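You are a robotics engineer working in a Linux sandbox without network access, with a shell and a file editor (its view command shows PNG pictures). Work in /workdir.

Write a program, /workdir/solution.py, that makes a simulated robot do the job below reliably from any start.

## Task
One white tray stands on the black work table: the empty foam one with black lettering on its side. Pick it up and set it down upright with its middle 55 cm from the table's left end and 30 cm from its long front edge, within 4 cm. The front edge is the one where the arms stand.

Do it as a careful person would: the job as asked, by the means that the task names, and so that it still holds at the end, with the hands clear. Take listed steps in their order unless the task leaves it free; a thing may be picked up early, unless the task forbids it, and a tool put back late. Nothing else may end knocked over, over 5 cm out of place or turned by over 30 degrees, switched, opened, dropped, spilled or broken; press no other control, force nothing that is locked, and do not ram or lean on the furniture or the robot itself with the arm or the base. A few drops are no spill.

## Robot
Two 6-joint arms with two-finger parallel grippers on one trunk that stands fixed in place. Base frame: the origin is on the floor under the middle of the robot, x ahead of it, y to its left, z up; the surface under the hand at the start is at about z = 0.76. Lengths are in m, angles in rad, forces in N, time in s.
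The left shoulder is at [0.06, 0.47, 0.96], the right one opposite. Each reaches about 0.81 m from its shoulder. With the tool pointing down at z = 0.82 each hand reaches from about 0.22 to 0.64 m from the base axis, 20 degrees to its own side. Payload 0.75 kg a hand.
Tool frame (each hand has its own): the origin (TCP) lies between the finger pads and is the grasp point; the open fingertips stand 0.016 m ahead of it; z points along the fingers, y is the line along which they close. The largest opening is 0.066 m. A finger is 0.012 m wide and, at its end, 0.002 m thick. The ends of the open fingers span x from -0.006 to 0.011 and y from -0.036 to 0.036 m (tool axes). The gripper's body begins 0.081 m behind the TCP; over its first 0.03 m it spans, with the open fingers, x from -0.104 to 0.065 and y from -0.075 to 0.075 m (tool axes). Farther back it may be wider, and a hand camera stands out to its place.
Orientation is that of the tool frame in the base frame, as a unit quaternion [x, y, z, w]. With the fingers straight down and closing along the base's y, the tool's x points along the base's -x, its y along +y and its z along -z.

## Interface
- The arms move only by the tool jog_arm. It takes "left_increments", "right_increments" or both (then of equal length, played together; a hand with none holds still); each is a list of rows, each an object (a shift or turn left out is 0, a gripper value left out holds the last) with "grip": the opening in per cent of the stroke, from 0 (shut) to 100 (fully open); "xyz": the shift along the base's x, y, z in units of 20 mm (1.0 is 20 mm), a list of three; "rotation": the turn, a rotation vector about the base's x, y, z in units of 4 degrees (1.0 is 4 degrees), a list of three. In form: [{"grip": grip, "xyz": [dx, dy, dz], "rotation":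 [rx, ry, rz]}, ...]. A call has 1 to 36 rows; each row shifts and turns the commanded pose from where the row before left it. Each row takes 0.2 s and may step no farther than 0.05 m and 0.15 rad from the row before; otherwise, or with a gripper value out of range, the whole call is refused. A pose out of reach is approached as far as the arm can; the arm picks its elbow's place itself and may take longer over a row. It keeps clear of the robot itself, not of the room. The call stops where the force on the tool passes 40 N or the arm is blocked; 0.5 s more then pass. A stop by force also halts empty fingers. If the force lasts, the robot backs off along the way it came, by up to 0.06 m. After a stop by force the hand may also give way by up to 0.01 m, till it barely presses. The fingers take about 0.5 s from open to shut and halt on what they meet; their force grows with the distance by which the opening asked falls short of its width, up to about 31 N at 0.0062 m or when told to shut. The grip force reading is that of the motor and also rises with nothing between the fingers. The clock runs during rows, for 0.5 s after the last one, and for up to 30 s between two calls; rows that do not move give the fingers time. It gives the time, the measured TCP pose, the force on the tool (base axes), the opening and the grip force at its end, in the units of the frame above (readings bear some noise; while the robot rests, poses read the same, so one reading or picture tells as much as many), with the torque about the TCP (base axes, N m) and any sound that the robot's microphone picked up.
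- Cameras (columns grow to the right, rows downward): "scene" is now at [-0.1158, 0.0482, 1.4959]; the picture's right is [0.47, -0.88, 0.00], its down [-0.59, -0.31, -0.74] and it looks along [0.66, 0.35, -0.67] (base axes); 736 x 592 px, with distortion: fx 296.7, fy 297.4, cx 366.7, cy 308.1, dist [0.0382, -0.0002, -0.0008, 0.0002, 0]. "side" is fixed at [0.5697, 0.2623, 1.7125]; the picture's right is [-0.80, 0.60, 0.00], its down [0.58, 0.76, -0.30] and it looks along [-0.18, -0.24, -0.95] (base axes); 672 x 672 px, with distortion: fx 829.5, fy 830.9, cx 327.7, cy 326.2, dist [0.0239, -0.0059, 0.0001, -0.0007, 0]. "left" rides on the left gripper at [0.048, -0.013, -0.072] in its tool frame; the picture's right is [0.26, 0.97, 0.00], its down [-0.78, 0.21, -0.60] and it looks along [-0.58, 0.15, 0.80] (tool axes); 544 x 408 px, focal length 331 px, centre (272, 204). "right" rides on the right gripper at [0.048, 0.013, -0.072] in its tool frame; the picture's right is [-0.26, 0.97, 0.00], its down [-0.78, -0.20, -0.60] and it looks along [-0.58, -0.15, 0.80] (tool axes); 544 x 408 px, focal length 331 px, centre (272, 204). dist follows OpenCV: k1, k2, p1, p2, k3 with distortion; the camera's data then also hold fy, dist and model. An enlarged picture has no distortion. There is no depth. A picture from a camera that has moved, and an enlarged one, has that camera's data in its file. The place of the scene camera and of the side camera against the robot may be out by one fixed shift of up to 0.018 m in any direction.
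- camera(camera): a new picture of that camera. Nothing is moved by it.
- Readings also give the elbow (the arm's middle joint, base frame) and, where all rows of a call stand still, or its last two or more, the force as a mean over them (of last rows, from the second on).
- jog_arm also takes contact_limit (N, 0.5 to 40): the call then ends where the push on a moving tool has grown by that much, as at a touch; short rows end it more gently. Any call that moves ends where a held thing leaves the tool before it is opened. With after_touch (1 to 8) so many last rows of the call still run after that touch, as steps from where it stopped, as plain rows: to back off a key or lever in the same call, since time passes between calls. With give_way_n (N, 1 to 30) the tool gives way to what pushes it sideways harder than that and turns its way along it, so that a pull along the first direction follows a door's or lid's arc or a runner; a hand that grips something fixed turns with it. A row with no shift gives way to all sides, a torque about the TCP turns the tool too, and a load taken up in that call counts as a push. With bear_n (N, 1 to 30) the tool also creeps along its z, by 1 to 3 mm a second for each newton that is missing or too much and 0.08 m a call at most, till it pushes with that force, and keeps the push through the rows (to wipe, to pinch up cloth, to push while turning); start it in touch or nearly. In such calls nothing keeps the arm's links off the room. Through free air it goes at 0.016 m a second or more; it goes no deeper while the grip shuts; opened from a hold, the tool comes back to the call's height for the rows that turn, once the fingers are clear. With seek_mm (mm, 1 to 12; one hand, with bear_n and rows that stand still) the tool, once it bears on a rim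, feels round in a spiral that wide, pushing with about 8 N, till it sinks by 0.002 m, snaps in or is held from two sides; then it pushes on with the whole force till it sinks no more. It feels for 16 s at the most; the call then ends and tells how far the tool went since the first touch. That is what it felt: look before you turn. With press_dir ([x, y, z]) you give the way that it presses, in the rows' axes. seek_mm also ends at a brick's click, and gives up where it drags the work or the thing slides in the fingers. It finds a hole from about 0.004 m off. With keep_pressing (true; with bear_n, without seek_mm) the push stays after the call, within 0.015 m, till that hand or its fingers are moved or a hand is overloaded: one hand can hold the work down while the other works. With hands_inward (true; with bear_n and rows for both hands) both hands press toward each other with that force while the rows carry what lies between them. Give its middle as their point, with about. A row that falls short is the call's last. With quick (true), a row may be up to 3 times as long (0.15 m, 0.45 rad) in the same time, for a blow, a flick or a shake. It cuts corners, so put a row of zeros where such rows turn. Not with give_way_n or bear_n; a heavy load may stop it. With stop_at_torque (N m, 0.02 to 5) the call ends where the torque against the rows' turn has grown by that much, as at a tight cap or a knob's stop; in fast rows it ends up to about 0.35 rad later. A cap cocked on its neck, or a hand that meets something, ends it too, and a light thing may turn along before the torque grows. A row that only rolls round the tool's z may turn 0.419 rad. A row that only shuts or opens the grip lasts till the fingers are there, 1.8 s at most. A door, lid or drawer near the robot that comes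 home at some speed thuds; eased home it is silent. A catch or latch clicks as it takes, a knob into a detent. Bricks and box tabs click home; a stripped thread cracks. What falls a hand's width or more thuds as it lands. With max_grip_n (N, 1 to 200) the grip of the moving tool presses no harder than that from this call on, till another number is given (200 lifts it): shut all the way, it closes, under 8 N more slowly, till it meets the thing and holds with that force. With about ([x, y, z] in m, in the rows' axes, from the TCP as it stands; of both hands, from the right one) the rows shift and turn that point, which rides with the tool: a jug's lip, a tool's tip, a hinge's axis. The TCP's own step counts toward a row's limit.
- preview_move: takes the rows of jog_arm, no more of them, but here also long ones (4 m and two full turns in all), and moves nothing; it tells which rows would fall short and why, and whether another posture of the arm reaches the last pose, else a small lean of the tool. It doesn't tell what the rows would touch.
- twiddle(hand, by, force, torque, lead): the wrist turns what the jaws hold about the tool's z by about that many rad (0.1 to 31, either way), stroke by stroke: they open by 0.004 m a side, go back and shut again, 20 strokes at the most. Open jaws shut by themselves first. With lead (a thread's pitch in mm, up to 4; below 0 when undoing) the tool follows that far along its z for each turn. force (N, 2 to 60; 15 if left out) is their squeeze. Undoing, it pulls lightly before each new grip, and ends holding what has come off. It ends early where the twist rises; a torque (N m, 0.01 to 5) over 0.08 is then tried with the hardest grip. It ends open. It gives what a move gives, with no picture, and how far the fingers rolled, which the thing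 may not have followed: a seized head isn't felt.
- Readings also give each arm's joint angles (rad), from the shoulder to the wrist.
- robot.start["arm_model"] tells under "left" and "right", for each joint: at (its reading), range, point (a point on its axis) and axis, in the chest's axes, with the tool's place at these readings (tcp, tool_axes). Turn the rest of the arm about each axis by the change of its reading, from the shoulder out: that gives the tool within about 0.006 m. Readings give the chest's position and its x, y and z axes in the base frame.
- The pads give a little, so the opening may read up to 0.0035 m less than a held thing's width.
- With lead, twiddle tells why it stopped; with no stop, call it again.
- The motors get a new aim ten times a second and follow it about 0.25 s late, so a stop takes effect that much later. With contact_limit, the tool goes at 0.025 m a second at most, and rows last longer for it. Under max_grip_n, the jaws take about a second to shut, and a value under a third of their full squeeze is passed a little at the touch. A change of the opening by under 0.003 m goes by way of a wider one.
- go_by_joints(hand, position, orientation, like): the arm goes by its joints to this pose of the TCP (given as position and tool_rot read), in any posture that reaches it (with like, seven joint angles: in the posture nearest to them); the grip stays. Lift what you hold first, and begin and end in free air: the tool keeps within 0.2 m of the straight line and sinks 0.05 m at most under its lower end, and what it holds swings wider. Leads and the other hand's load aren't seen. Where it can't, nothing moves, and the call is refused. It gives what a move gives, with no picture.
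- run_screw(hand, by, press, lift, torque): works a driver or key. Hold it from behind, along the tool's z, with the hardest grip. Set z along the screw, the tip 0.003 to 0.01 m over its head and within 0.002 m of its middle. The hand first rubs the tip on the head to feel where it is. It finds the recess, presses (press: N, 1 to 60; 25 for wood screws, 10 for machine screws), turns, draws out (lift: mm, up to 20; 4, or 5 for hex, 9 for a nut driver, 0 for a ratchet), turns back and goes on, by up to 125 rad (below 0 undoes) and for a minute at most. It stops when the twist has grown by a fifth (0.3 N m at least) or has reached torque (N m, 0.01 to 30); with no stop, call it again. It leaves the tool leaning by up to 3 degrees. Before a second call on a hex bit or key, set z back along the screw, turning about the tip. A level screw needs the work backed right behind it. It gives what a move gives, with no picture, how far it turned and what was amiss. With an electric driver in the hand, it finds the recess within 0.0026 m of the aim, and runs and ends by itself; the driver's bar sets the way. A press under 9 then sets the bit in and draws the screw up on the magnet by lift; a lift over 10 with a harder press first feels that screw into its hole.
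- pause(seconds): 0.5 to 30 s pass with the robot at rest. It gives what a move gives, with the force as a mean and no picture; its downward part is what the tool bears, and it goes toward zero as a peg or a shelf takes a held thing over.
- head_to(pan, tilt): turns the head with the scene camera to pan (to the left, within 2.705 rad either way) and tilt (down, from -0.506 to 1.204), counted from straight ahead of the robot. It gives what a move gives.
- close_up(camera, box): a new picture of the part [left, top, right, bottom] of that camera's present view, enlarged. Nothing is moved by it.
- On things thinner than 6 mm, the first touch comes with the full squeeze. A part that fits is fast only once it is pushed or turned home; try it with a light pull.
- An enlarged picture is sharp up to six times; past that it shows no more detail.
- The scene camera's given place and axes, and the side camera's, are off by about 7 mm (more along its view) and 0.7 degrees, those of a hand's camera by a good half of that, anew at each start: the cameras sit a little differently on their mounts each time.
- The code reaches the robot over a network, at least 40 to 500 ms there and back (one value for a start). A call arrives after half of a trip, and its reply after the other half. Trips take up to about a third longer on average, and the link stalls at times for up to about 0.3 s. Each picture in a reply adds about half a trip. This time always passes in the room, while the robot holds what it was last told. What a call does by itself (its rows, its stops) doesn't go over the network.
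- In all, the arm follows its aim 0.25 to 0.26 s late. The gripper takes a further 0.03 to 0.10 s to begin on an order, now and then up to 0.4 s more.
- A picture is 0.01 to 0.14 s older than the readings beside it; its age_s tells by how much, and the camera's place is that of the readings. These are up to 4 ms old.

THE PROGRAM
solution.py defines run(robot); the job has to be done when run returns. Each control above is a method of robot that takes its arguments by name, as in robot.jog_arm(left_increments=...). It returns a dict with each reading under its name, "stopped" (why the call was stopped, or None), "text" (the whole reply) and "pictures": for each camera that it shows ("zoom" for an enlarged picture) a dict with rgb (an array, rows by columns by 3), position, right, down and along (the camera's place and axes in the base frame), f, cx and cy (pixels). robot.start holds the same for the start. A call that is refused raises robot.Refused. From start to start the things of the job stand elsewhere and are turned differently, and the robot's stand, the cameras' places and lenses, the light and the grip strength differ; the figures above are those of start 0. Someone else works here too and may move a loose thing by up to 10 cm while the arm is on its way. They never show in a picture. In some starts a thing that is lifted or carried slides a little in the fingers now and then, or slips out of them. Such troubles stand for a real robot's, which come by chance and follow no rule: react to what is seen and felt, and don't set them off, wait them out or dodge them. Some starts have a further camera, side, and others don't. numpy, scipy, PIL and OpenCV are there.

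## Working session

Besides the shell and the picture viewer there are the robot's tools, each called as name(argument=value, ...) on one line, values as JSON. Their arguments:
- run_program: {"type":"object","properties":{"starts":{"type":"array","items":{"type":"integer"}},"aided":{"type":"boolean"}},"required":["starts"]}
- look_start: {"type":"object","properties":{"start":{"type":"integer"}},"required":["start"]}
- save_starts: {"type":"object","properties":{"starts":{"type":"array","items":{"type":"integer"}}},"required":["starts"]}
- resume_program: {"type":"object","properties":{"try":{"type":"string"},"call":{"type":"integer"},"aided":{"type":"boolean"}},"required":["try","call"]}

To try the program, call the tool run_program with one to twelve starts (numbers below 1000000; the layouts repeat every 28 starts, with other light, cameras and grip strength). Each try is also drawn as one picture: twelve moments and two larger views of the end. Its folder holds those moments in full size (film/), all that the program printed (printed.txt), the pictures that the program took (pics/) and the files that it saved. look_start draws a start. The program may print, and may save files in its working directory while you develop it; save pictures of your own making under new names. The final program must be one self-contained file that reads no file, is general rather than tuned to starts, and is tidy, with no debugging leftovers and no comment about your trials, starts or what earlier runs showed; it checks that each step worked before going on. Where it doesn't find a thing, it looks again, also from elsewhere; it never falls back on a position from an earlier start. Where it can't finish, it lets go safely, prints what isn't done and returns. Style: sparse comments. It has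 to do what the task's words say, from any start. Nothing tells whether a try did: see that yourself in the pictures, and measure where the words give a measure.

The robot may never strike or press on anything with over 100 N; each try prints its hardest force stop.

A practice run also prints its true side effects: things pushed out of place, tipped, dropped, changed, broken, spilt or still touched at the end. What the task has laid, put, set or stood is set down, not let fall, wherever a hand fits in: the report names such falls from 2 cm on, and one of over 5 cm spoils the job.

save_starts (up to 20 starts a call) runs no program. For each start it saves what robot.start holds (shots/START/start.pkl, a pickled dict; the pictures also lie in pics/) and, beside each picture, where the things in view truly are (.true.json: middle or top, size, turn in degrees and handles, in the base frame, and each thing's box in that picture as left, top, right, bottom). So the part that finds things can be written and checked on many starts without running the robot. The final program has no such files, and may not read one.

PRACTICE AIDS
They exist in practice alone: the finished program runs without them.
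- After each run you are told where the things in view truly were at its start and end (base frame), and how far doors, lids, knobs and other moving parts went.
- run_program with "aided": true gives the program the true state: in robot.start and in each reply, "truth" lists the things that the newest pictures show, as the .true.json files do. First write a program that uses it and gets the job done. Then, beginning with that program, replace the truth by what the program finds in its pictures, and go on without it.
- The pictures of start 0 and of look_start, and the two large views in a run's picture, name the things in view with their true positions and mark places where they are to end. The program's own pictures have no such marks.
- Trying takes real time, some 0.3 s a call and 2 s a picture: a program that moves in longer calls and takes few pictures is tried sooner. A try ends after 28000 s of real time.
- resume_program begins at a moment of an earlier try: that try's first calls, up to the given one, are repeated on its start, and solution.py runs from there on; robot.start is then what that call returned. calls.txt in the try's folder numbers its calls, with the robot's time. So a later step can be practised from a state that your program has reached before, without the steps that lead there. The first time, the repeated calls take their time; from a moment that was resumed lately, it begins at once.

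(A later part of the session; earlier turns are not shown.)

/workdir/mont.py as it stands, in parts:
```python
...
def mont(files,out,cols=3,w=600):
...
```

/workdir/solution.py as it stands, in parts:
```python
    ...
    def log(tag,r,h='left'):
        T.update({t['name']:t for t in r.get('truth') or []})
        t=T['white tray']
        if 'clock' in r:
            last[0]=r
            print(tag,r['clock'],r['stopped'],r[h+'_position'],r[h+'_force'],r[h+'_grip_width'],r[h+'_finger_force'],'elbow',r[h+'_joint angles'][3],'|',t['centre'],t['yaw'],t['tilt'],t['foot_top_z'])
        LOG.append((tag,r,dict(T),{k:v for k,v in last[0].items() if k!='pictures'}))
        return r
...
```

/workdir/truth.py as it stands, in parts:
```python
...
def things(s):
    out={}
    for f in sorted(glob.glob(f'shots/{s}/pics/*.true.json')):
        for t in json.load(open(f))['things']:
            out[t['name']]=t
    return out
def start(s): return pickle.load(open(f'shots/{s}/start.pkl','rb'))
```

```bash
cd /workdir; head -6 runs/005_start9/printed.txt | cut -c1-400; cat > vis.py <<'E'
import cv2
import numpy as np
from scipy.ndimage import gaussian_filter1d, map_coordinates
from scipy.optimize import least_squares
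from scipy.spatial.transform import Rotation as Rot

TABLE_Z = 0.76
UP = np.array([0.0, 0.0, 1.0])
HALF = np.array([0.2, 0.1375])
# inset, height, corner radius
RINGS = np.array([[0.006, 0.003, 0.025], [0.0, 0.100, 0.025], [0.013, 0.109, 0.035]])


class View:
    def __init__(self, pic):
        self.rgb = pic["rgb"].astype(np.float32)
        self.eye = np.array(pic["position"], float)
        self.axes = np.array([pic["right"], pic["down"], pic["along"]], float)
        self.focal = np.array([pic["f"], pic.get("fy", pic["f"])])
        self.centre = np.array([pic["cx"], pic["cy"]])
        self.dist = pic.get("dist", np.zeros(5))
        self.white = cv2.GaussianBlur(self.rgb, (0, 0), 0.8).min(axis=2)

    def project(self, points):
        q = (points - self.eye) @ self.axes.T
        x, y = (q[..., i] / np.maximum(q[..., 2], 1e-3) for i in (0, 1))
        k1, k2, p1, p2, k3 = self.dist
        r2 = np.minimum(x * x + y * y, 4.0)
        gain = 1 + r2 * (k1 + r2 * (k2 + r2 * k3))
        u = x * gain + 2 * p1 * x * y + p2 * (r2 + 2 * x * x)
        v = y * gain + 2 * p2 * x * y + p1 * (r2 + 2 * y * y)
        return np.stack([u, v], -1) * self.focal + self.centre


def tray_rings(RINGS=RINGS,HALF=HALF):
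    points, normals = [], []
    for inset, height, radius in RINGS:
        ring, normals = [], []
        for k in range(4):
            a = k * np.pi / 2
            n, t = np.round([np.cos(a), np.sin(a)]), np.round([-np.sin(a), np.cos(a)])
            core = HALF - inset - radius
            for s in np.linspace(-1, 1, 16 if k % 2 == 0 else 24):
                ring.append([*(core * (n + s * t) + radius * n), height]); normals.append([*n, 0])
            for b in a + np.radians([22, 45, 68]):
                m = np.array([np.cos(b), np.sin(b)])
                ring.append([*(core * (n + t) + radius * m), height]); normals.append([*m, 0])
        points.append(ring)
    return np.array(points), np.array(normals)
E
cat > data.py <<'E'
import pickle,glob,numpy as np
def logs(pat='runs/005_*'):
    for d in sorted(glob.glob(pat),key=lambda s:int(s.split('start')[1])):
        yield int(d.split('start')[1]),pickle.load(open(d+'/log.pkl','rb'))
def pic(e): return list(e[1]['pictures'].values())[0]
E
python3 -c "
from data import *; from mont import mont
L=list(logs())
mont([pic(e)['rgb'] for s,l in L for e in l if e[0]=='survey'],'pics/a.jpg',4,480)
mont([pic(e)['rgb'] for s,l in L[:3] for e in l if e[0] in('hover','zoomlift')],'pics/b.jpg',4,480)
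"
```

```text
move right [ 0.3  -0.42  1.08] 2.4 None [0.3046, -0.416, 1.0804] [11.4, 4.3, 6.3] 0.066 0.2 elbow 1.861 | [0.567, -0.004, 0.815] 0.0 0 [0.76, 0.87]
move left [0.29 0.44 1.16] 6.0 None [0.2926, 0.439, 1.1579] [1.0, -1.6, -10.2] 0.066 0.1 elbow 1.58 | [0.567, -0.004, 0.815] 0.0 0 [0.76, 0.87]
head 7.1 None [0.2926, 0.4391, 1.1583] [2.4, -0.3, -8.3] 0.066 0.1 elbow 1.58 | [0.567, -0.004, 0.815] 0.0 0 [0.76, 0.87]
GRASP 0 off 0 reach 0.6152245525009546
move left [0.567 0.122 0.97 ] 10.9 None [0.5274, 0.1679, 0.9949] [-12.8, 8.6, -2.5] 0.066 0.0 elbow 0.272 | [0.567, -0.004, 0.815] 0.0 0 [0.76, 0.87]
move left [0.567 0.122 0.835] 13.8 None [0.5283, 0.1669, 0.867] [15.0, -7.5, 11.6] 0.0656 0.0 elbow 0.925 | [0.567, -0.014, 0.815] -1.0 0 [0.759, 0.87]
```

View /workdir/pics/a.jpg

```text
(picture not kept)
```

View /workdir/pics/b.jpg

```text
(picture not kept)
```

```bash
cd /workdir; cat > vis.py <<'E'
import copy

import cv2
import numpy as np
from scipy.ndimage import gaussian_filter1d, map_coordinates
from scipy.optimize import least_squares
from scipy.spatial.transform import Rotation as Rot

TABLE_Z = 0.76
UP = np.array([0.0, 0.0, 1.0])
HALF = np.array([0.2, 0.1375])
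RINGS = np.array([[0.006, 0.003, 0.025], [0.0, 0.100, 0.025], [0.013, 0.109, 0.035]])
FINGERS = ([[-40, 125], [180, 92], [180, 150], [45, 420], [-40, 420]],
           [[385, 140], [350, 190], [385, 420], [590, 420], [590, 262]])


def heading(angle):
    return np.stack([np.cos(angle), np.sin(angle), np.zeros_like(angle)], -1)


def about_z(angle):
    return Rot.from_rotvec(np.multiply.outer(angle, UP))


def ring(inset, height, radius):
    core = np.append(HALF - inset - radius, 0)
    points, normals = [], []
    for k in range(4):
        out, along = heading(k * np.pi / 2), heading((k + 1) * np.pi / 2)
        steps = [(s, out) for s in np.linspace(-1, 1, 32 if k % 2 else 22)]
        steps += [(1, heading((k + part) * np.pi / 2)) for part in (0.25, 0.5, 0.75)]
        points += [core * (out + s * along) + radius * n + height * UP for s, n in steps]
        normals += [n for _, n in steps]
    return np.array(points), np.array(normals)


SHELL = np.array([ring(*r)[0] for r in RINGS])
NORMALS = ring(*RINGS[0])[1]


class View:
    def __init__(self, picture, hand=None):
        self.rgb = cv2.GaussianBlur(picture["rgb"].astype(np.float32), (0, 0), 0.8)
        self.white = self.rgb.min(axis=2)
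        self.eye = np.array(picture["position"], float)
        self.axes = np.array([picture[k] for k in ("right", "down", "along")], float)
        self.focal = np.array([picture["f"], picture.get("fy", picture["f"])])
        self.centre = np.array([picture["cx"], picture["cy"]])
        self.dist = picture.get("dist", np.zeros(5))
        self.clear = np.ones(self.white.shape, np.float32)
        if hand:
            cv2.fillPoly(self.clear, [np.array(f, np.int32) for f in FINGERS], 0)
            if hand == "right":
                self.clear = self.clear[:, ::-1]

    def project(self, points):
        q = (points - self.eye) @ self.axes.T
        x, y = (q[..., i] / np.maximum(q[..., 2], 1e-3) for i in (0, 1))
        k1, k2, p1, p2, k3 = self.dist
        r2 = np.minimum(x * x + y * y, 4.0)
        gain = 1 + r2 * (k1 + r2 * (k2 + r2 * k3))
        u = x * gain + 2 * p1 * x * y + p2 * (r2 + 2 * x * x)
        v = y * gain + 2 * p2 * x * y + p1 * (r2 + 2 * y * y)
        return np.stack([u, v], -1) * self.focal + self.centre

    def corrected(self, change, pivot):
        turn = Rot.from_rotvec(change[3:])
        view = copy.copy(self)
        view.eye = pivot + turn.apply(self.eye - pivot) + change[:3]
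        view.axes = turn.apply(self.axes)
        return view


def sample(image, pixels):
    return map_coordinates(image, [pixels[..., 1], pixels[..., 0]], order=1)


def attitude(pose):
    return Rot.from_rotvec([pose[3], pose[4], 0]) * about_z(pose[5])


def outline(view, pose, shell=None):
    """pose: x, y, z of the foot's middle, tilt x, tilt y, yaw"""
    shell = SHELL if shell is None else shell
    turn = attitude(pose).as_matrix()
    rays = shell - (view.eye - pose[:3]) @ turn
    spread = np.arctan2((rays * NORMALS).sum(-1), -rays[..., 2])
    points = shell[spread.argmax(0), np.arange(len(NORMALS))] @ turn.T + pose[:3]
    return edge_pixels(view, points, NORMALS @ turn.T)


def edge_pixels(view, points, outward):
    pixels = view.project(points)
    along = view.project(points + 1e-3 * np.cross(UP, outward)) - pixels
    along /= np.linalg.norm(along, axis=-1, keepdims=True) + 1e-12
    return pixels, along[..., ::-1] * [-1, 1]


def contrast(view, pixels, normals, gap):
    inner, outer = pixels - gap * normals, pixels + gap * normals
    seen = sample(view.clear, inner) * sample(view.clear, outer) > 0.99
    step = np.log((sample(view.white, inner) + 15) / (sample(view.white, outer) + 15))
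    return np.clip(step, -0.3, 0.6) * seen, seen


def find_edges(view, pixels, normals, reach):
    steps = np.arange(-reach - 4, reach + 4.1, 0.5)
    line = pixels[:, None] + steps[:, None] * normals[:, None]
    level, clear = sample(view.white, line), sample(view.clear, line)
    clear = gaussian_filter1d(clear, 2.5) > 0.995
    fall = -gaussian_filter1d(level, 2.0, order=1)
    strength = fall / (gaussian_filter1d(level, 4.0) + 15)
    peak = (fall >= np.roll(fall, 1, 1)) & (fall > np.roll(fall, -1, 1))
    peak &= clear & (strength > 0.04) & (np.abs(steps) <= reach)
    merit = peak * np.minimum(strength, 0.15) * (1 - 0.5 * np.abs(steps) / reach)
    best = merit.argmax(1)
    return line[np.arange(len(line)), best], peak.any(1), clear[:, len(steps) // 2]


def snap(view, model, guess, prior, spread, reaches=(24, 12, 6, 3)):
    """Adjusts the model's numbers till its outline lies on the picture's edges."""
    scaled = (guess - prior) / spread
    for reach in reaches:
        pixels, normals = model(prior + scaled * spread)
        edges, found, seen = find_edges(view, pixels, normals, reach)
        def misses(s):
            return ((model(prior + s * spread)[0] - edges) * normals).sum(1)
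        weight = found * 1.0
        for _ in range(5):
            miss = misses(scaled)
            slope = np.stack([(misses(scaled + d) - miss) / 1e-3 for d in 1e-3 * np.eye(len(scaled))], 1)
            w = weight / 3.0**2
            step = np.linalg.solve(slope.T * w @ slope + np.eye(len(scaled)), slope.T @ (w * miss) + scaled)
            scaled = scaled - step
            weight = found / (1 + ((miss - slope @ step) / (reach / 4)) ** 2) ** 2
    hits = (found & (np.abs(misses(scaled)) < 2)).sum()
    return prior + scaled * spread, hits, seen.sum()
E
cat > cal.py <<'E'
from vis import *; from data import *; import vis, truth
np.set_printoptions(precision=4,suppress=True,linewidth=200)
items=[]
for s,l in logs():
    for e in l:
        if e[0]=='zoom0': items.append((s,'zoom',View(pic(e)),e[2]['white tray']))
        if e[0]=='survey': items.append((s,'survey',View(pic(e),'left'),e[2]['white tray']))
for s in range(0,16): items.append((s,'side',View(truth.start(s)['pictures']['side']),truth.things(s)['white tray']))
def tp(t): return np.array([*t['centre'][:2],0.76,0,0,np.radians(t['yaw'])])
R=RINGS.copy()
for it in range(3):
    vis.SHELL=np.array([ring(*r)[0] for r in R]); obs=[]
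    for s,k,v,t in items:
        p=tp(t); sp=np.array([.012]*3+[.015 if k!='survey' else .06]*3)
        c,h,n=snap(v,lambda c:outline(v.corrected(c,v.eye),p),np.zeros(6),np.zeros(6),sp,(32,24,12,6,3))
        if it==2: print(s,k,c[:3]*1000,np.degrees(c[3:]),h,n)
        px,nr=outline(v.corrected(c,v.eye),p); e,f,_=find_edges(v,px,nr,4); obs.append((v,p,c,sp,e,nr,f))
    H=np.zeros((9,9)); g=np.zeros(9)
    for v,p,c,sp,e,nr,f in obs:
        def r(x):
            sh=np.array([ring(*q)[0] for q in R+x[:9].reshape(3,3)])
            return ((outline(v.corrected(c+x[9:],v.eye),p,sh)[0]-e)*nr).sum(1)
        r0=r(np.zeros(15)); J=np.stack([(r(d)-r0)/1e-6 for d in np.eye(15)*1e-6],1); w=f/(1+(r0/1.)**2)*(abs(J).max(1)<5000)
        A=J.T*w@J; b=J.T@(w*r0); A[9:,9:]+=np.diag(4/sp**2); b[9:]+=4*c/sp**2
        K=A[:9,9:]@np.linalg.inv(A[9:,9:]); H+=A[:9,:9]-K@A[9:,:9]; g+=b[:9]-K@b[9:]
    pr=np.array([.01,.0005,.01,.0001,.01,.01,.01,.0005,.01])
    R=R-np.linalg.solve(H+np.diag(4/pr**2),g+4*(R-RINGS).ravel()/pr**2).reshape(3,3); print(R.ravel())
E
time python3 cal.py
```

```text
[0.0042 0.0028 0.026  0.     0.1004 0.0278 0.0136 0.109  0.035 ]
[0.0013 0.0029 0.0289 0.     0.0976 0.0281 0.0184 0.109  0.035 ]
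1 zoom [13.5701 -1.7184  0.5611] [-0.0598 -0.489  -0.4693] 112 120
1 survey [ 0.2311 -1.0461 -2.3307] [ 1.3092 -0.3697 -0.6168] 75 75
2 zoom [-2.3825 -7.973   0.1114] [-1.0155  0.5745  0.3962] 119 120
2 survey [-3.2984  1.5147 -2.7715] [2.3241 1.0811 2.9385] 74 86
3 zoom [-1.613   3.4612  8.3197] [ 0.3747 -0.4018 -0.0777] 119 120
3 survey [ 0.5977 -0.9147 -2.7574] [-3.1778 -0.5513 -1.3553] 82 83
5 zoom [-2.0349 -5.2796  3.0285] [ 0.1109  0.0152 -0.3845] 120 120
5 survey [ 1.1504 -1.2146 -3.5988] [0.0055 1.2835 0.398 ] 97 97
6 zoom [0.9503 2.8438 4.5696] [ 0.4154  0.1744 -0.0091] 118 120
6 survey [-4.5323  2.9566  3.4107] [-3.8053  3.6893 -0.6722] 83 87
9 zoom [-6.0564 -3.903   6.6319] [-0.2596 -0.4272  0.0649] 112 120
9 survey [ 0.0249  2.7331 -1.4751] [2.1857 0.883  1.4649] 65 67
11 zoom [-2.4445 -4.8711  8.8795] [ 0.2447 -0.9706  0.054 ] 120 120
11 survey [  1.4613  -5.2072 -11.7642] [2.4305 0.1163 0.9156] 82 82
13 zoom [-5.8424 -6.7014 13.1078] [-0.1078  0.2431 -0.1537] 118 120
13 survey [-0.7201  2.5873  1.4278] [ 1.9015 -0.3007 -1.2187] 8 71
14 zoom [ 16.0317   1.655  -12.0509] [-0.0421  0.2068 -0.5363] 118 120
14 survey [-0.166  -5.8382 -5.1814] [-1.6698 -2.1735 -2.093 ] 93 93
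15 zoom [ 7.1109  5.0604 -1.2524] [ 0.3716 -0.2057 -0.2007] 107 120
15 survey [  2.284  -10.1537  -3.0382] [-2.3988 -0.7723 -1.8482] 91 93
23 zoom [-1.5255 -1.2659  4.4684] [-0.4268 -0.3666  0.5578] 120 120
23 survey [-2.4307  2.2364  2.3349] [-1.9816  1.4127  0.0226] 83 83
24 zoom [ 9.4002  9.1584 -4.7101] [-0.0164 -0.0929  0.4954] 118 120
24 survey [ 2.8989 -0.9126 -5.506 ] [ 0.3375  1.7467 -4.1399] 91 91
0 side [5.3451 0.5926 6.7444] [-0.0377 -0.3873 -0.2806] 74 93
1 side [ 4.2142 -3.8717  9.3352] [-0.1001 -0.4237 -0.2985] 106 120
2 side [ 0.8864 -5.2643 -3.0478] [-0.3576 -0.0924  0.3281] 106 106
3 side [3.9258 0.5622 4.2981] [-0.0303 -0.3218 -0.0047] 114 120
4 side [-2.833   3.691   5.3662] [-0.1122  0.3392 -0.5806] 116 116
5 side [ 2.2531 -8.5111  3.061 ] [-0.4762 -0.1829 -0.2603] 68 120
6 side [-8.4455 -4.5229 17.8383] [-0.1485  0.1435 -0.3237] 104 120
7 side [-2.8263  3.1578 12.0202] [ 0.26    0.3214 -0.569 ] 108 120
8 side [ 6.4824 -2.2169 10.9621] [-0.2075 -0.4673 -0.2529] 120 120
9 side [-2.1419 -2.3324 -0.3755] [-0.1451  0.2049 -0.4437] 120 120
10 side [-0.7462  1.2835 -4.6767] [0.019  0.2273 0.0446] 106 120
11 side [-1.384   1.751  -2.1656] [0.0436 0.0497 0.4751] 103 120
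12 side [-2.3052 -4.4477  7.9596] [-0.4228  0.0438  0.207 ] 86 105
13 side [ 1.6056 -3.6291  7.2454] [-0.3815  0.0185 -0.0189] 111 120
14 side [ 2.4435 -3.3018 11.8805] [-0.0509 -0.245  -0.5595] 102 120
15 side [-1.2298  1.245  10.7902] [ 0.1361 -0.2894  0.3339] 98 120
[0.0006 0.0029 0.0288 0.     0.0966 0.0282 0.0186 0.109  0.035 ]
real	0m12.398s
user	0m11.796s
sys	0m0.533s
```

```bash
cd /workdir; sed -i 's/for it in range(3):/for it in range(7):/; s/if it==2: print/if False: print/' cal.py; sed -i "s/if e\[0\]=='survey'/if e[0]=='survey' and s!=13/" cal.py; python3 cal.py; python3 -c "
from data import *; from mont import mont
L=dict(logs())
a=[pic(e)['rgb'] for s in (1,3) for e in L[s] if e[0]=='zoom0']
mont([x[120:540,130:630] for x in a],'pics/a.jpg',2,800)"
```

```text
[0.0042 0.0028 0.026  0.     0.1004 0.0278 0.0136 0.109  0.035 ]
[0.0013 0.0029 0.0289 0.     0.0976 0.0282 0.0183 0.109  0.035 ]
[0.0006 0.0029 0.0288 0.     0.0966 0.0282 0.0202 0.109  0.035 ]
[0.0004 0.0029 0.0286 0.     0.0964 0.0281 0.0194 0.109  0.035 ]
[0.0003 0.0029 0.0284 0.     0.0963 0.0281 0.0208 0.109  0.035 ]
[0.0003 0.0029 0.0283 0.     0.0963 0.0281 0.0187 0.109  0.035 ]
[0.0003 0.0029 0.0283 0.     0.0963 0.0282 0.0197 0.109  0.035 ]
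```

View /workdir/pics/a.jpg

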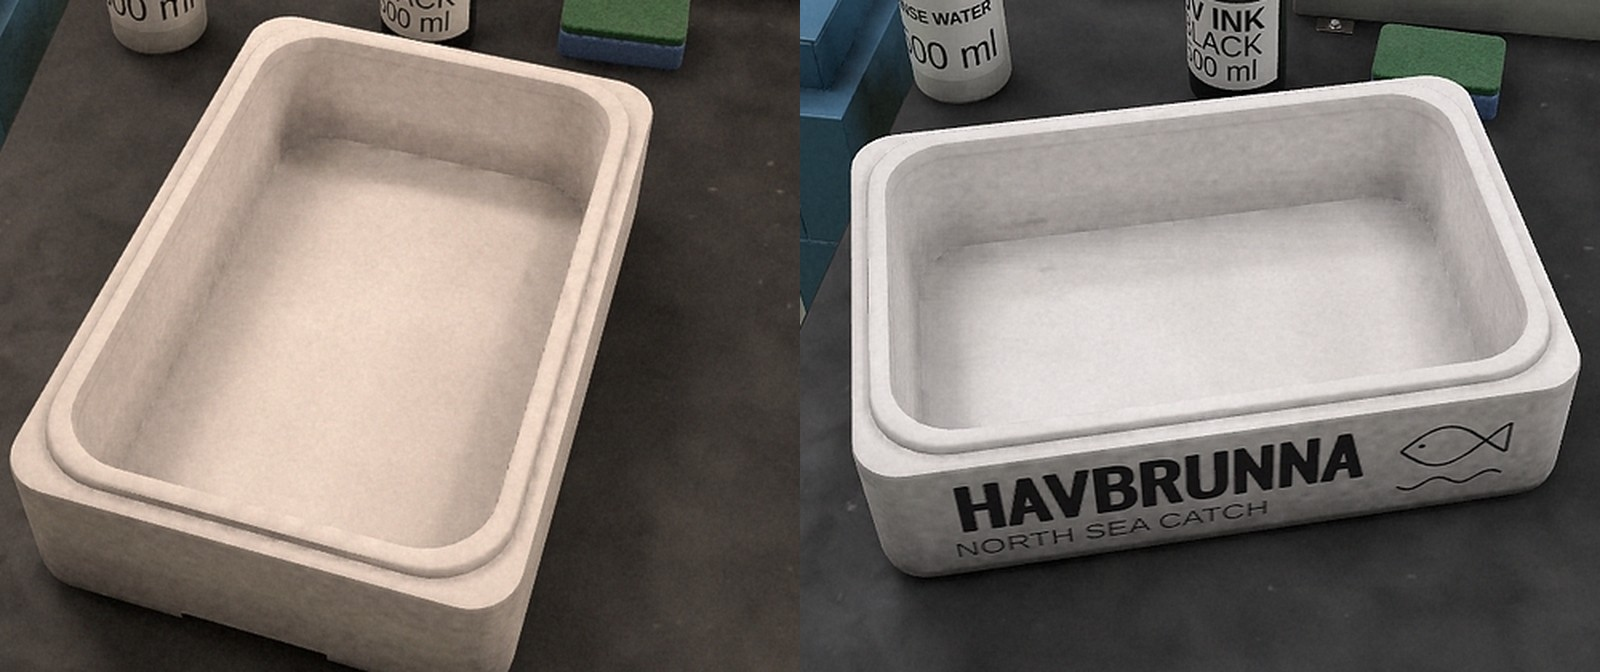

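```bash
cd /workdir; grep -l MOVED runs/005_*/printed.txt; python3 -c "
from data import *
L=dict(logs('runs/005_start9'))
for e in L[9]:
    if e[0].startswith('move left [0.567 0.122 0.97'): print([l for l in e[1]['text'].split('\n') if not l.startswith(('left_','right_','chest'))], [k for k in e[1] if not k.startswith(('left_','right_'))])
"
cat > vis.py <<'E'
"""Carries the white foam tray to its place on the work table."""
import copy
import itertools
from collections import namedtuple

import cv2
import numpy as np
from scipy.ndimage import gaussian_filter1d, map_coordinates
from scipy.spatial.transform import Rotation as Rot

FROM_FRONT, FROM_LEFT, TOLERANCE = 0.30, 0.55, 0.04
TABLE_Z = 0.76
UP = np.array([0.0, 0.0, 1.0])

# The tray. Its pose is x, y, z of its underside's middle, tilt about x and y, and yaw.
HALF = np.array([0.2, 0.1375, 0.0])
CORNER_RADIUS, WALL, WALL_FOOT, WALL_TOP, HEIGHT = 0.028, 0.024, 0.003, 0.0965, 0.11

# What the open fingers cover in the left hand's picture; the right one's is mirrored.
FINGERS = ([[-40, 125], [180, 92], [180, 150], [45, 420], [-40, 420]],
           [[385, 140], [350, 190], [385, 420], [590, 420], [590, 262]])
HEAD_DOUBT = np.array([0.01] * 3 + [0.01] * 3)
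HAND_DOUBT = np.array([0.012, 0.012, 0.006] + [0.045] * 3)


def heading(angle):
    return np.stack([np.cos(angle), np.sin(angle), np.zeros_like(angle)], -1)


def about_z(angle):
    return Rot.from_rotvec(np.multiply.outer(angle, UP))


def attitude(pose):
    return Rot.from_rotvec([pose[3], pose[4], 0]) * about_z(pose[5])


def standing(x, y, yaw):
    return np.array([x, y, TABLE_Z, 0, 0, yaw])


def apart(a, b):
    return np.linalg.norm(a[:2] - b[:2])


def tray_contour():
    core = HALF - CORNER_RADIUS
    points, normals = [], []
    for k in range(4):
        out, along = heading(k * np.pi / 2), heading((k + 1) * np.pi / 2)
        steps = [(s, out) for s in np.linspace(-1, 1, 32 if k % 2 else 22)]
        steps += [(1, heading((k + part) * np.pi / 2)) for part in (0.25, 0.5, 0.75)]
        points += [core * (out + s * along) + CORNER_RADIUS * n for s, n in steps]
        normals += [n for _, n in steps]
    return np.array(points), np.array(normals)


CONTOUR, NORMALS = tray_contour()


class View:
    """A picture together with its camera."""

    def __init__(self, picture, hand=None):
        self.rgb = cv2.GaussianBlur(picture["rgb"].astype(np.float32), (0, 0), 0.8)
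        self.white = self.rgb.min(axis=2)
        self.eye = np.array(picture["position"], float)
        self.axes = np.array([picture[k] for k in ("right", "down", "along")], float)
        self.focal = np.array([picture["f"], picture.get("fy", picture["f"])])
        self.centre = np.array([picture["cx"], picture["cy"]])
        self.dist = picture.get("dist", np.zeros(5))
        self.clear = np.ones(self.white.shape, np.float32)
        if hand:
            cv2.fillPoly(self.clear, [np.array(f, np.int32) for f in FINGERS], 0)
        if hand == "right":
            self.clear = self.clear[:, ::-1]

    def project(self, points):
        q = (points - self.eye) @ self.axes.T
        x, y = (q[..., i] / np.maximum(q[..., 2], 1e-3) for i in (0, 1))
        k1, k2, p1, p2, k3 = self.dist
        r2 = np.minimum(x * x + y * y, 4.0)
        gain = 1 + r2 * (k1 + r2 * (k2 + r2 * k3))
        u = x * gain + 2 * p1 * x * y + p2 * (r2 + 2 * x * x)
        v = y * gain + 2 * p2 * x * y + p1 * (r2 + 2 * y * y)
        return np.stack([u, v], -1) * self.focal + self.centre

    def corrected(self, error, pivot=None):
        pivot = self.eye if pivot is None else pivot
        turn = Rot.from_rotvec(error[3:])
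        view = copy.copy(self)
        view.eye = pivot + turn.apply(self.eye - pivot) + error[:3]
        view.axes = turn.apply(self.axes)
        return view

    def tint(self, tray):
        """How coloured each pixel is, with the tray's rim as the white reference."""
        rim = attitude(tray).apply(CONTOUR - WALL * NORMALS + WALL_TOP * UP) + tray[:3]
        colours = np.stack([sample(self.rgb[..., i], self.project(rim)) for i in range(3)], 1)
        colours = colours[colours.sum(1) >= 0.6 * colours.sum(1).max()] + 1
        cast = np.median(colours / colours.mean(1, keepdims=True), axis=0)
        rgb = self.rgb / cast
        return np.ptp(rgb, axis=2) / (rgb.max(axis=2) + 20)


def sample(image, pixels):
    return map_coordinates(image, [pixels[..., 1], pixels[..., 0]], order=1)


def outline(view, pose):
    """The tray's silhouette in the picture: pixels and their outward normals."""
    turn = attitude(pose).as_matrix()
    rays = CONTOUR - (view.eye - pose[:3]) @ turn
    height = np.where((rays * NORMALS).sum(1) > 0, WALL_TOP, WALL_FOOT)
    points = (CONTOUR + np.outer(height, UP)) @ turn.T + pose[:3]
    pixels = view.project(points)
    along = view.project(points + 1e-3 * np.cross(UP, NORMALS) @ turn.T) - pixels
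    along /= np.linalg.norm(along, axis=1, keepdims=True) + 1e-12
    return pixels, along[:, ::-1] * [-1, 1]


def contrast(view, pixels, normals, gap):
    inner, outer = pixels - gap * normals, pixels + gap * normals
    seen = sample(view.clear, inner) * sample(view.clear, outer) > 0.99
    step = np.log((sample(view.white, inner) + 15) / (sample(view.white, outer) + 15))
    return np.clip(step, -0.3, 0.6) @ seen


def find_edges(view, pixels, normals, reach):
    """The best step from bright to dark along each normal."""
    steps = np.arange(-reach - 4, reach + 4.1, 0.5)
    lines = pixels[:, None] + steps[:, None] * normals[:, None]
    level = sample(view.white, lines)
    clear = gaussian_filter1d(sample(view.clear, lines), 2.5) > 0.995
    fall = -gaussian_filter1d(level, 2.0, order=1)
    strength = fall / (gaussian_filter1d(level, 4.0) + 15)
    peak = (fall >= np.roll(fall, 1, 1)) & (fall > np.roll(fall, -1, 1))
    peak &= clear & (strength > 0.04) & (np.abs(steps) <= reach)
    merit = peak * np.minimum(strength, 0.15) * (1 - 0.5 * np.abs(steps) / reach)
    return lines[np.arange(len(lines)), merit.argmax(1)], peak.any(1)


Fit = namedtuple("Fit", "values hits share oddness")


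def snap(view, model, guess, prior, doubt, reaches):
    """Adjusts the model's values until its outline lies on the picture's edges."""
    def misses(s):
        return ((model(prior + s * doubt)[0] - edges) * normals).sum(1)

    scaled, unit = (guess - prior) / doubt, np.eye(len(guess))
    for reach in reaches:
        pixels, normals = model(prior + scaled * doubt)
        edges, found = find_edges(view, pixels, normals, reach)
        miss = misses(scaled)
        slope = np.stack([(misses(scaled + 1e-4 * d) - miss) / 1e-4 for d in unit], 1)
        left = miss / 2
        for _ in range(6):
            weighted = slope.T * found / (1 + (4 * left / reach) ** 2) ** 2 / max(reach, 4)
            step = np.linalg.solve(weighted @ slope + unit, weighted @ miss + scaled)
            left = miss - slope @ step
        scaled = scaled - step
    hits = np.sum(found & (np.abs(misses(scaled)) < 2))
    share = hits / max(np.sum(sample(view.clear, pixels) > 0.99), 1)
    return Fit(prior + scaled * doubt, hits, share, scaled @ scaled)


def search(view, model, prior, doubt):
    """Snaps the model from the most promising of many guesses around the prior."""
    guesses = prior + doubt * np.random.default_rng(0).normal(size=(500, len(prior)))
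    scores = [contrast(view, *model(guess), 12) for guess in guesses]
    fits = [snap(view, model, guess, prior, doubt, (24, 16, 8, 4, 3))
            for guess in [prior, *guesses[np.argsort(scores)[-6:]]]]
    return max(fits, key=lambda fit: fit.hits - fit.oddness / 2)


def spot_tray(view):
    """The tray's rough pose anywhere on the table, or None."""
    places = np.array(list(itertools.product(np.arange(0.28, 0.85, 0.02),
                                             np.arange(-0.7, 0.7, 0.02), [TABLE_Z])))
    level = np.log(view.white + 15)
    guesses, scores = [], []
    for yaw in np.arange(0, np.pi, np.pi / 18):
        normals = about_z(yaw).apply(NORMALS[::3])
        points = places[:, None] + about_z(yaw).apply(CONTOUR[::3])
        middle = (points + places[:, None]) / 2 + WALL_TOP * UP
        points[..., 2] += WALL_TOP * (((points - view.eye) * normals).sum(-1) > 0)
        inner, outer, middle = (sample(level, view.project(p)) for p in
                                (points - 0.02 * normals, points + 0.02 * normals, middle))
        score = (np.clip(np.minimum(inner, middle) - outer, -0.3, 0.9) * (outer > 0)).mean(1)
        guesses.append(np.array([*places[score.argmax(), :2], yaw]))
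        scores.append(score.max())
    fits = [snap(view, lambda v: outline(view, standing(*v)), guesses[i], guesses[i],
                 np.array([0.05, 0.05, 0.3]), (8, 6, 4, 3))
            for i in np.argsort(scores)[-4:] if scores[i] > 0.4]
    best = max(fits, key=lambda fit: fit.hits, default=None)
    return standing(*best.values) if best and best.hits >= 50 else None


def head_error(view, tray):
    """The head camera's mounting error, as far as the tray on the level table shows it."""
    fit = search(view, lambda v: outline(view.corrected(v[3:]), standing(*v[:3])),
                 np.r_[tray[[0, 1, 5]], np.zeros(6)], np.r_[0.03, 0.03, 0.1, HEAD_DOUBT])
    return fit.values[3:] if fit.hits >= 70 else None


def hand_error(view, tcp, tray):
    """How far the hand is from its reading, judged by its view of the tray, or None."""
    fit = search(view, lambda v: outline(view.corrected(v, tcp), tray), np.zeros(6), HAND_DOUBT)
    return fit.values if fit.hits >= 18 and fit.share > 0.6 and fit.oddness < 25 else None


def track_tray(view, expected):
    fit = search(view, lambda v: outline(view, v), expected,
                 np.array([0.015, 0.015, 0.012, 0.06, 0.06, 0.08]))
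    return fit.values if fit.hits >= 60 else None


def table_edge(view, tray, angles, distances):
    """The line where the grey table top gives way to the coloured floor.

    Gives the angle of its outward normal and its distance along that from the origin.
    """
    colour = np.clip((view.tint(tray) - 0.07) / 0.1, 0, 1)
    along = np.arange(-0.6, 0.6, 0.01)
    best, best_score = None, 0.0
    for angle in angles:
        out, side = heading(angle), heading(angle + np.pi / 2)
        points = tray[:3] + distances[:, None, None] * out + along[:, None] * side
        pixels = view.project(points)
        seen = (sample(view.clear, pixels) > 0.99) & (points[..., 0] > 0.12)
        floor = sample(colour, pixels) * seen
        top = (1 - floor) * seen * (sample(view.white, pixels) < 120)
        inside = np.minimum.reduce([top[:-14], top[5:-9], top[10:-4]])
        score = np.clip(inside + floor[14:] - 1, 0, 1).sum(1)
        score = gaussian_filter1d(score, 1.0)
        if score.max() > best_score:
            best = angle, distances[score.argmax() + 12] + tray[:3] @ out
            best_score = score.max()
    table_edge.score = best_score
    return best if best_score > 12 else None
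E
cat > t1.py <<'E'
from vis import *; from data import *; import vis, truth, time
np.set_printoptions(precision=1,suppress=True,linewidth=200)
def tp(t): return np.array([*t['centre'][:2],t['centre'][2]-0.055,0,0,np.radians(t['yaw'])])
def err(p,t):
    if p is None: return None
    d=p-tp(t); d[5]=(d[5]+np.pi/2)%np.pi-np.pi/2; return np.r_[d[:3]*1000,np.degrees(d[3:])]
for s,l in logs():
    E={}
    for e in l: E.setdefault(e[0],[]).append(e)
    t=E['scene'][0][2]['white tray']; tb=E['scene'][0][2]['work table']['top']
    t0=time.time()
    sv=View(pic(E['scene'][0])); p=spot_tray(sv); t1=time.time()
    z=View(pic(E['zoom0'][0])); he=head_error(z,p); t2=time.time(); q=track_tray(z.corrected(he),p); t3=time.time()
    print(s,'rough',err(p,t),'fine',err(q,t)); q=standing(*q[[0,1,5]])
    le=table_edge(sv.corrected(he),q,np.pi/2+np.radians(np.arange(-20,20.1,0.5)),np.arange(0.05,0.9,0.002)); sl=table_edge.score; t4=time.time()
    e=E['survey'][0]; hv=View(pic(e),'left'); tcp=np.array(e[3]['left_position']); c=hand_error(hv,tcp,q)
    fe=table_edge(hv.corrected(c,tcp),q,le[0]+np.pi/2+np.radians(np.arange(-4,4.1,0.25)),np.arange(0.05,0.6,0.002))
    print('   left',round(np.degrees(le[0]),1),round(1000*(le[1]-q[:3]@heading(le[0])-(tb[1]+0.9-t['centre'][1]))),round(sl),'front',round(np.degrees(fe[0]),1),round(1000*(fe[1]-q[:3]@heading(fe[0])-(t['centre'][0]-tb[0]+0.35))),round(table_edge.score),'times',np.diff([t0,t1,t2,t3,t4,time.time()]))
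    for eh,ez,el in zip(E['hover'],E['zoomhover'],E['zoomlift']):
        q=track_tray(View(pic(ez)).corrected(he),tp(ez[2]['white tray'])); tcp=np.array(eh[3]['left_position'])
        c=None if q is None else hand_error(View(pic(eh),'left'),tcp,standing(*q[[0,1,5]]))
        ql=track_tray(View(pic(el)).corrected(he),tp(el[2]['white tray']))
        print('   hover',err(q,ez[2]['white tray']),'hand',None if c is None else np.r_[c[:3]*1000,np.degrees(c[3:])],'lift',err(ql,el[2]['white tray']),el[2]['white tray']['tilt'])
E
python3 t1.py
```

```text
['clock: 10.9', 'left hand out of reach, approached as far as the arm can: row 14 (row 14: the arm is stretched; short by 0.006 m and 0.017 rad)', "left joints allow a turn about the tool's z of: [3.316, -2.618]", 'head pan, tilt: [0.15, 0.85]'] ['stopped', 'text', 'clock', 'left hand out of reach, approached as far as the arm can', "left joints allow a turn about the tool's z of", 'chest position', 'chest axes', 'head pan, tilt', 'truth', 'pictures']
1 rough [-19.7   8.7   0.    0.    0.    0.7] fine [-16.    8.9  -0.3  -0.1  -0.    0.4]
   left 91.0 -3 50 front 180.2 -2 64 times [0.4 0.2 0.2 0.7 0.4]
   hover [-15.6   8.9  -0.8  -0.1  -0.1   0.4] hand [-3.1  4.  -1.5  1.5  1.7 -0.6] lift [  0.1  22.  -19.8   0.2  -2.3   0.3] 2
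   hover [ -2.1  17.3 -15.7  -0.4  -2.9   0.5] hand [-3.2  6.6 -1.5  1.2 -0.7 -0.8] lift [ -0.5  17.2 -23.3   1.2   1.5   0.7] 1
2 rough [24.5 19.6  0.   0.   0.  -3.1] fine [ 8.1 10.  -1.2  0.4 -0.3 -0.5]
   left 90.0 -2 33 front 180.0 -1 65 times [0.4 0.3 0.3 0.9 0.4]
   hover [ 7.6  9.8 -0.8  0.3 -0.3 -0.6] hand [ 7.7  8.1 -3.1  3.7 -1.4  1.4] lift [ -0.6   7.1 -11.1  -0.7   8.1  -1.1] 1
   hover [  1.4   5.4 -12.7  -1.6   8.   -1.9] hand [19.1 11.4  4.8  1.  -3.7 -0.1] lift [  1.    3.  -12.5   1.6   8.6  -0.2] 2
3 rough [-7.3 -9.9  0.   0.   0.   0.3] fine [ 1.3 -5.4  0.  -0.2  0.1  0.2]
   left 90.0 -5 31 front 180.2 1 61 times [0.4 0.2 0.2 0.7 0.4]
   hover [ 1.3 -5.4 -0.1 -0.1  0.   0.2] hand [-11.5  -8.5   1.5  -2.2   1.7   0.3] lift [-2.  -6.4 -0.2 -1.2  3.   0.2] 3
   hover [-1.6 -5.9 -1.6 -0.9  2.5  0.3] hand [ -2.4 -14.3  -2.7  -2.7   1.1   0.8] lift [ 16.5  -3.  -20.2   1.3  -0.3   0.7] 1
5 rough [1.8 8.  0.  0.  0.  0.5] fine [ 2.4  8.4  0.2 -0.1  0.1  0.4]
   left 90.0 -4 29 front 180.5 -2 58 times [0.6 0.4 0.3 1.  0.6]
   hover [ 2.2  8.3  0.5 -0.1  0.1  0.4] hand [ 2.1  7.3 -2.8  3.   1.2  1.3] lift [ -6.9   9.2 -14.3   0.9  12.4  -0.3] 3
   hover [ -5.9   4.8 -18.   -0.8  12.4  -0.7] hand [11.   6.9  2.5  0.7 -1.9  0. ] lift [  1.3  41.  -25.3  -0.1  10.9  -0.1] 1
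6 rough [ 2.  -7.   0.   0.   0.   0.2] fine [ 1.1 -4.8 -0.2 -0.1 -0.1  0.1]
   left 90.0 -1 22 front 180.0 3 66 times [0.4 0.2 0.2 1.  0.5]
   hover [ 1.  -4.8  0.  -0.2 -0.1  0. ] hand None lift [-3.4 -5.1  0.3 -0.8  5.3 -0.9] 6
   hover [-4.5 -1.9 -7.8  0.4  6.3  0.5] hand [-5.4 -1.8 -1.5 -0.6  0.8  2.6] lift [  3.2   6.2 -17.1  -1.8   4.6  -1.7] 1
9 rough [-1.7  8.2  0.   0.   0.   0.1] fine [ 6.   5.2  0.5  0.1  0.1 -0.1]
   left 89.5 -2 55 front 180.2 -1 79 times [0.4 0.3 0.2 0.7 0.4]
   hover [ 6.2  5.3  0.4  0.1  0.1 -0.1] hand [-3.4 10.5 -1.6  2.3  1.7  1.5] lift [ 6.5  5.2  0.2  0.1  0.1 -0.2] 0
   hover [ 6.3  5.9  0.4  0.2  0.1 -0.6] hand [ 7.7  6.6 -2.6  2.4 -0.4  0.9] lift [ 9.2  5.3 -3.1 -0.   0.7  0.1] 0
11 rough [-26.    2.4   0.    0.    0.    1.8] fine [-0.7  4.9  1.  -0.2  0.4 -0. ]
   left 90.0 -2 20 front 180.5 -2 50 times [0.5 0.2 0.2 0.8 0.4]
   hover [-0.4  5.1  0.6 -0.1  0.3 -0. ] hand [ 4.7  8.1 -1.6  2.7 -0.2 -0.7] lift [ -4.7   2.4 -10.5  -5.    5.8  -0.2] 1
   hover [ -1.5   2.9 -13.1  -5.2   5.7  -0.1] hand [ 7.8  9.2  3.1  2.  -1.5 -0.9] lift [  4.5  -2.8 -13.5  -3.4   5.8   0.5] 1
13 rough [ 3.6 11.7  0.   0.   0.   0.1] fine [ 6.2 11.8 -0.7  0.1 -0.3  0. ]Traceback (most recent call last):
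  File "/workdir/t1.py", line 17, in <module>
    fe=table_edge(hv.corrected(c,tcp),q,le[0]+np.pi/2+np.radians(np.arange(-4,4.1,0.25)),np.arange(0.05,0.6,0.002))
                  ~~~~~~~~~~~~^^^^^^^
  File "/workdir/vis.py", line 90, in corrected
    turn = Rot.from_rotvec(error[3:])
                           ~~~~~^^^^
TypeError: 'NoneType' object is not subscriptable
```

```bash
cd /workdir; cat > draw.py <<'E'
import cv2,numpy as np
def draw(view,*outs):
    im=np.ascontiguousarray(view.rgb.astype(np.uint8))
    im[view.clear<0.5,2]+=40
    for px,c in zip(outs,[(255,0,0),(0,255,0),(0,128,255)]):
        for p in px:
            if abs(p).max()<5000: cv2.circle(im,tuple(int(round(v)) for v in p),2,c,-1)
    return im
E
cat > t2.py <<'E'
from vis import *; from data import *; from draw import *; from mont import mont
def tp(t): return np.array([*t['centre'][:2],t['centre'][2]-0.055,0,0,np.radians(t['yaw'])])
ims=[]; L=dict(logs())
for s in (1,5):
    E={}
    for e in L[s]: E.setdefault(e[0],[]).append(e)
    z=View(pic(E['zoom0'][0])); p=tp(E['zoom0'][0][2]['white tray'])
    c=search(z,lambda v:outline(z.corrected(v),p),np.zeros(6),HEAD_DOUBT).values
    for e in (E['zoomhover'][0],E['zoomlift'][0],E['zoomhover'][1]):
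        v=View(pic(e)).corrected(c); ims.append(draw(v,outline(v,tp(e[2]['white tray']))[0]))
for s,tag in ((13,'survey'),(6,'hover'),(13,'hover')):
    e=[e for e in L[s] if e[0]==tag][0]; v=View(pic(e),'left'); p=tp(e[2]['white tray']); tcp=np.array(e[3]['left_position'])
    f=search(v,lambda c:outline(v.corrected(c,tcp),p),np.zeros(6),HAND_DOUBT); print(f)
    ims.append(draw(v,outline(v,p)[0],outline(v.corrected(f.values,tcp),p)[0]))
mont(ims,'pics/a.jpg',3,520)
E
python3 t2.py
```

```text
Fit(values=array([-0.00531961,  0.00203542, -0.00059811,  0.01614739,  0.04001318,
        0.00599658]), hits=np.int64(17), share=np.float64(0.2463768115942029), oddness=np.float64(1.1723846837395568))
Fit(values=array([-9.97663695e-03,  8.63224698e-05, -2.47620627e-04,  2.68914423e-03,
        2.20200046e-02,  2.28673806e-02]), hits=np.int64(5), share=np.float64(0.14285714285714285), oddness=np.float64(1.1942073212636908))
Fit(values=array([ 3.61921256e-03,  5.73226723e-04,  2.92984434e-06,  1.52846615e-03,
       -1.05476035e-02,  4.27433868e-02]), hits=np.int64(25), share=np.float64(0.49019607843137253), oddness=np.float64(1.0515590054690187))
```

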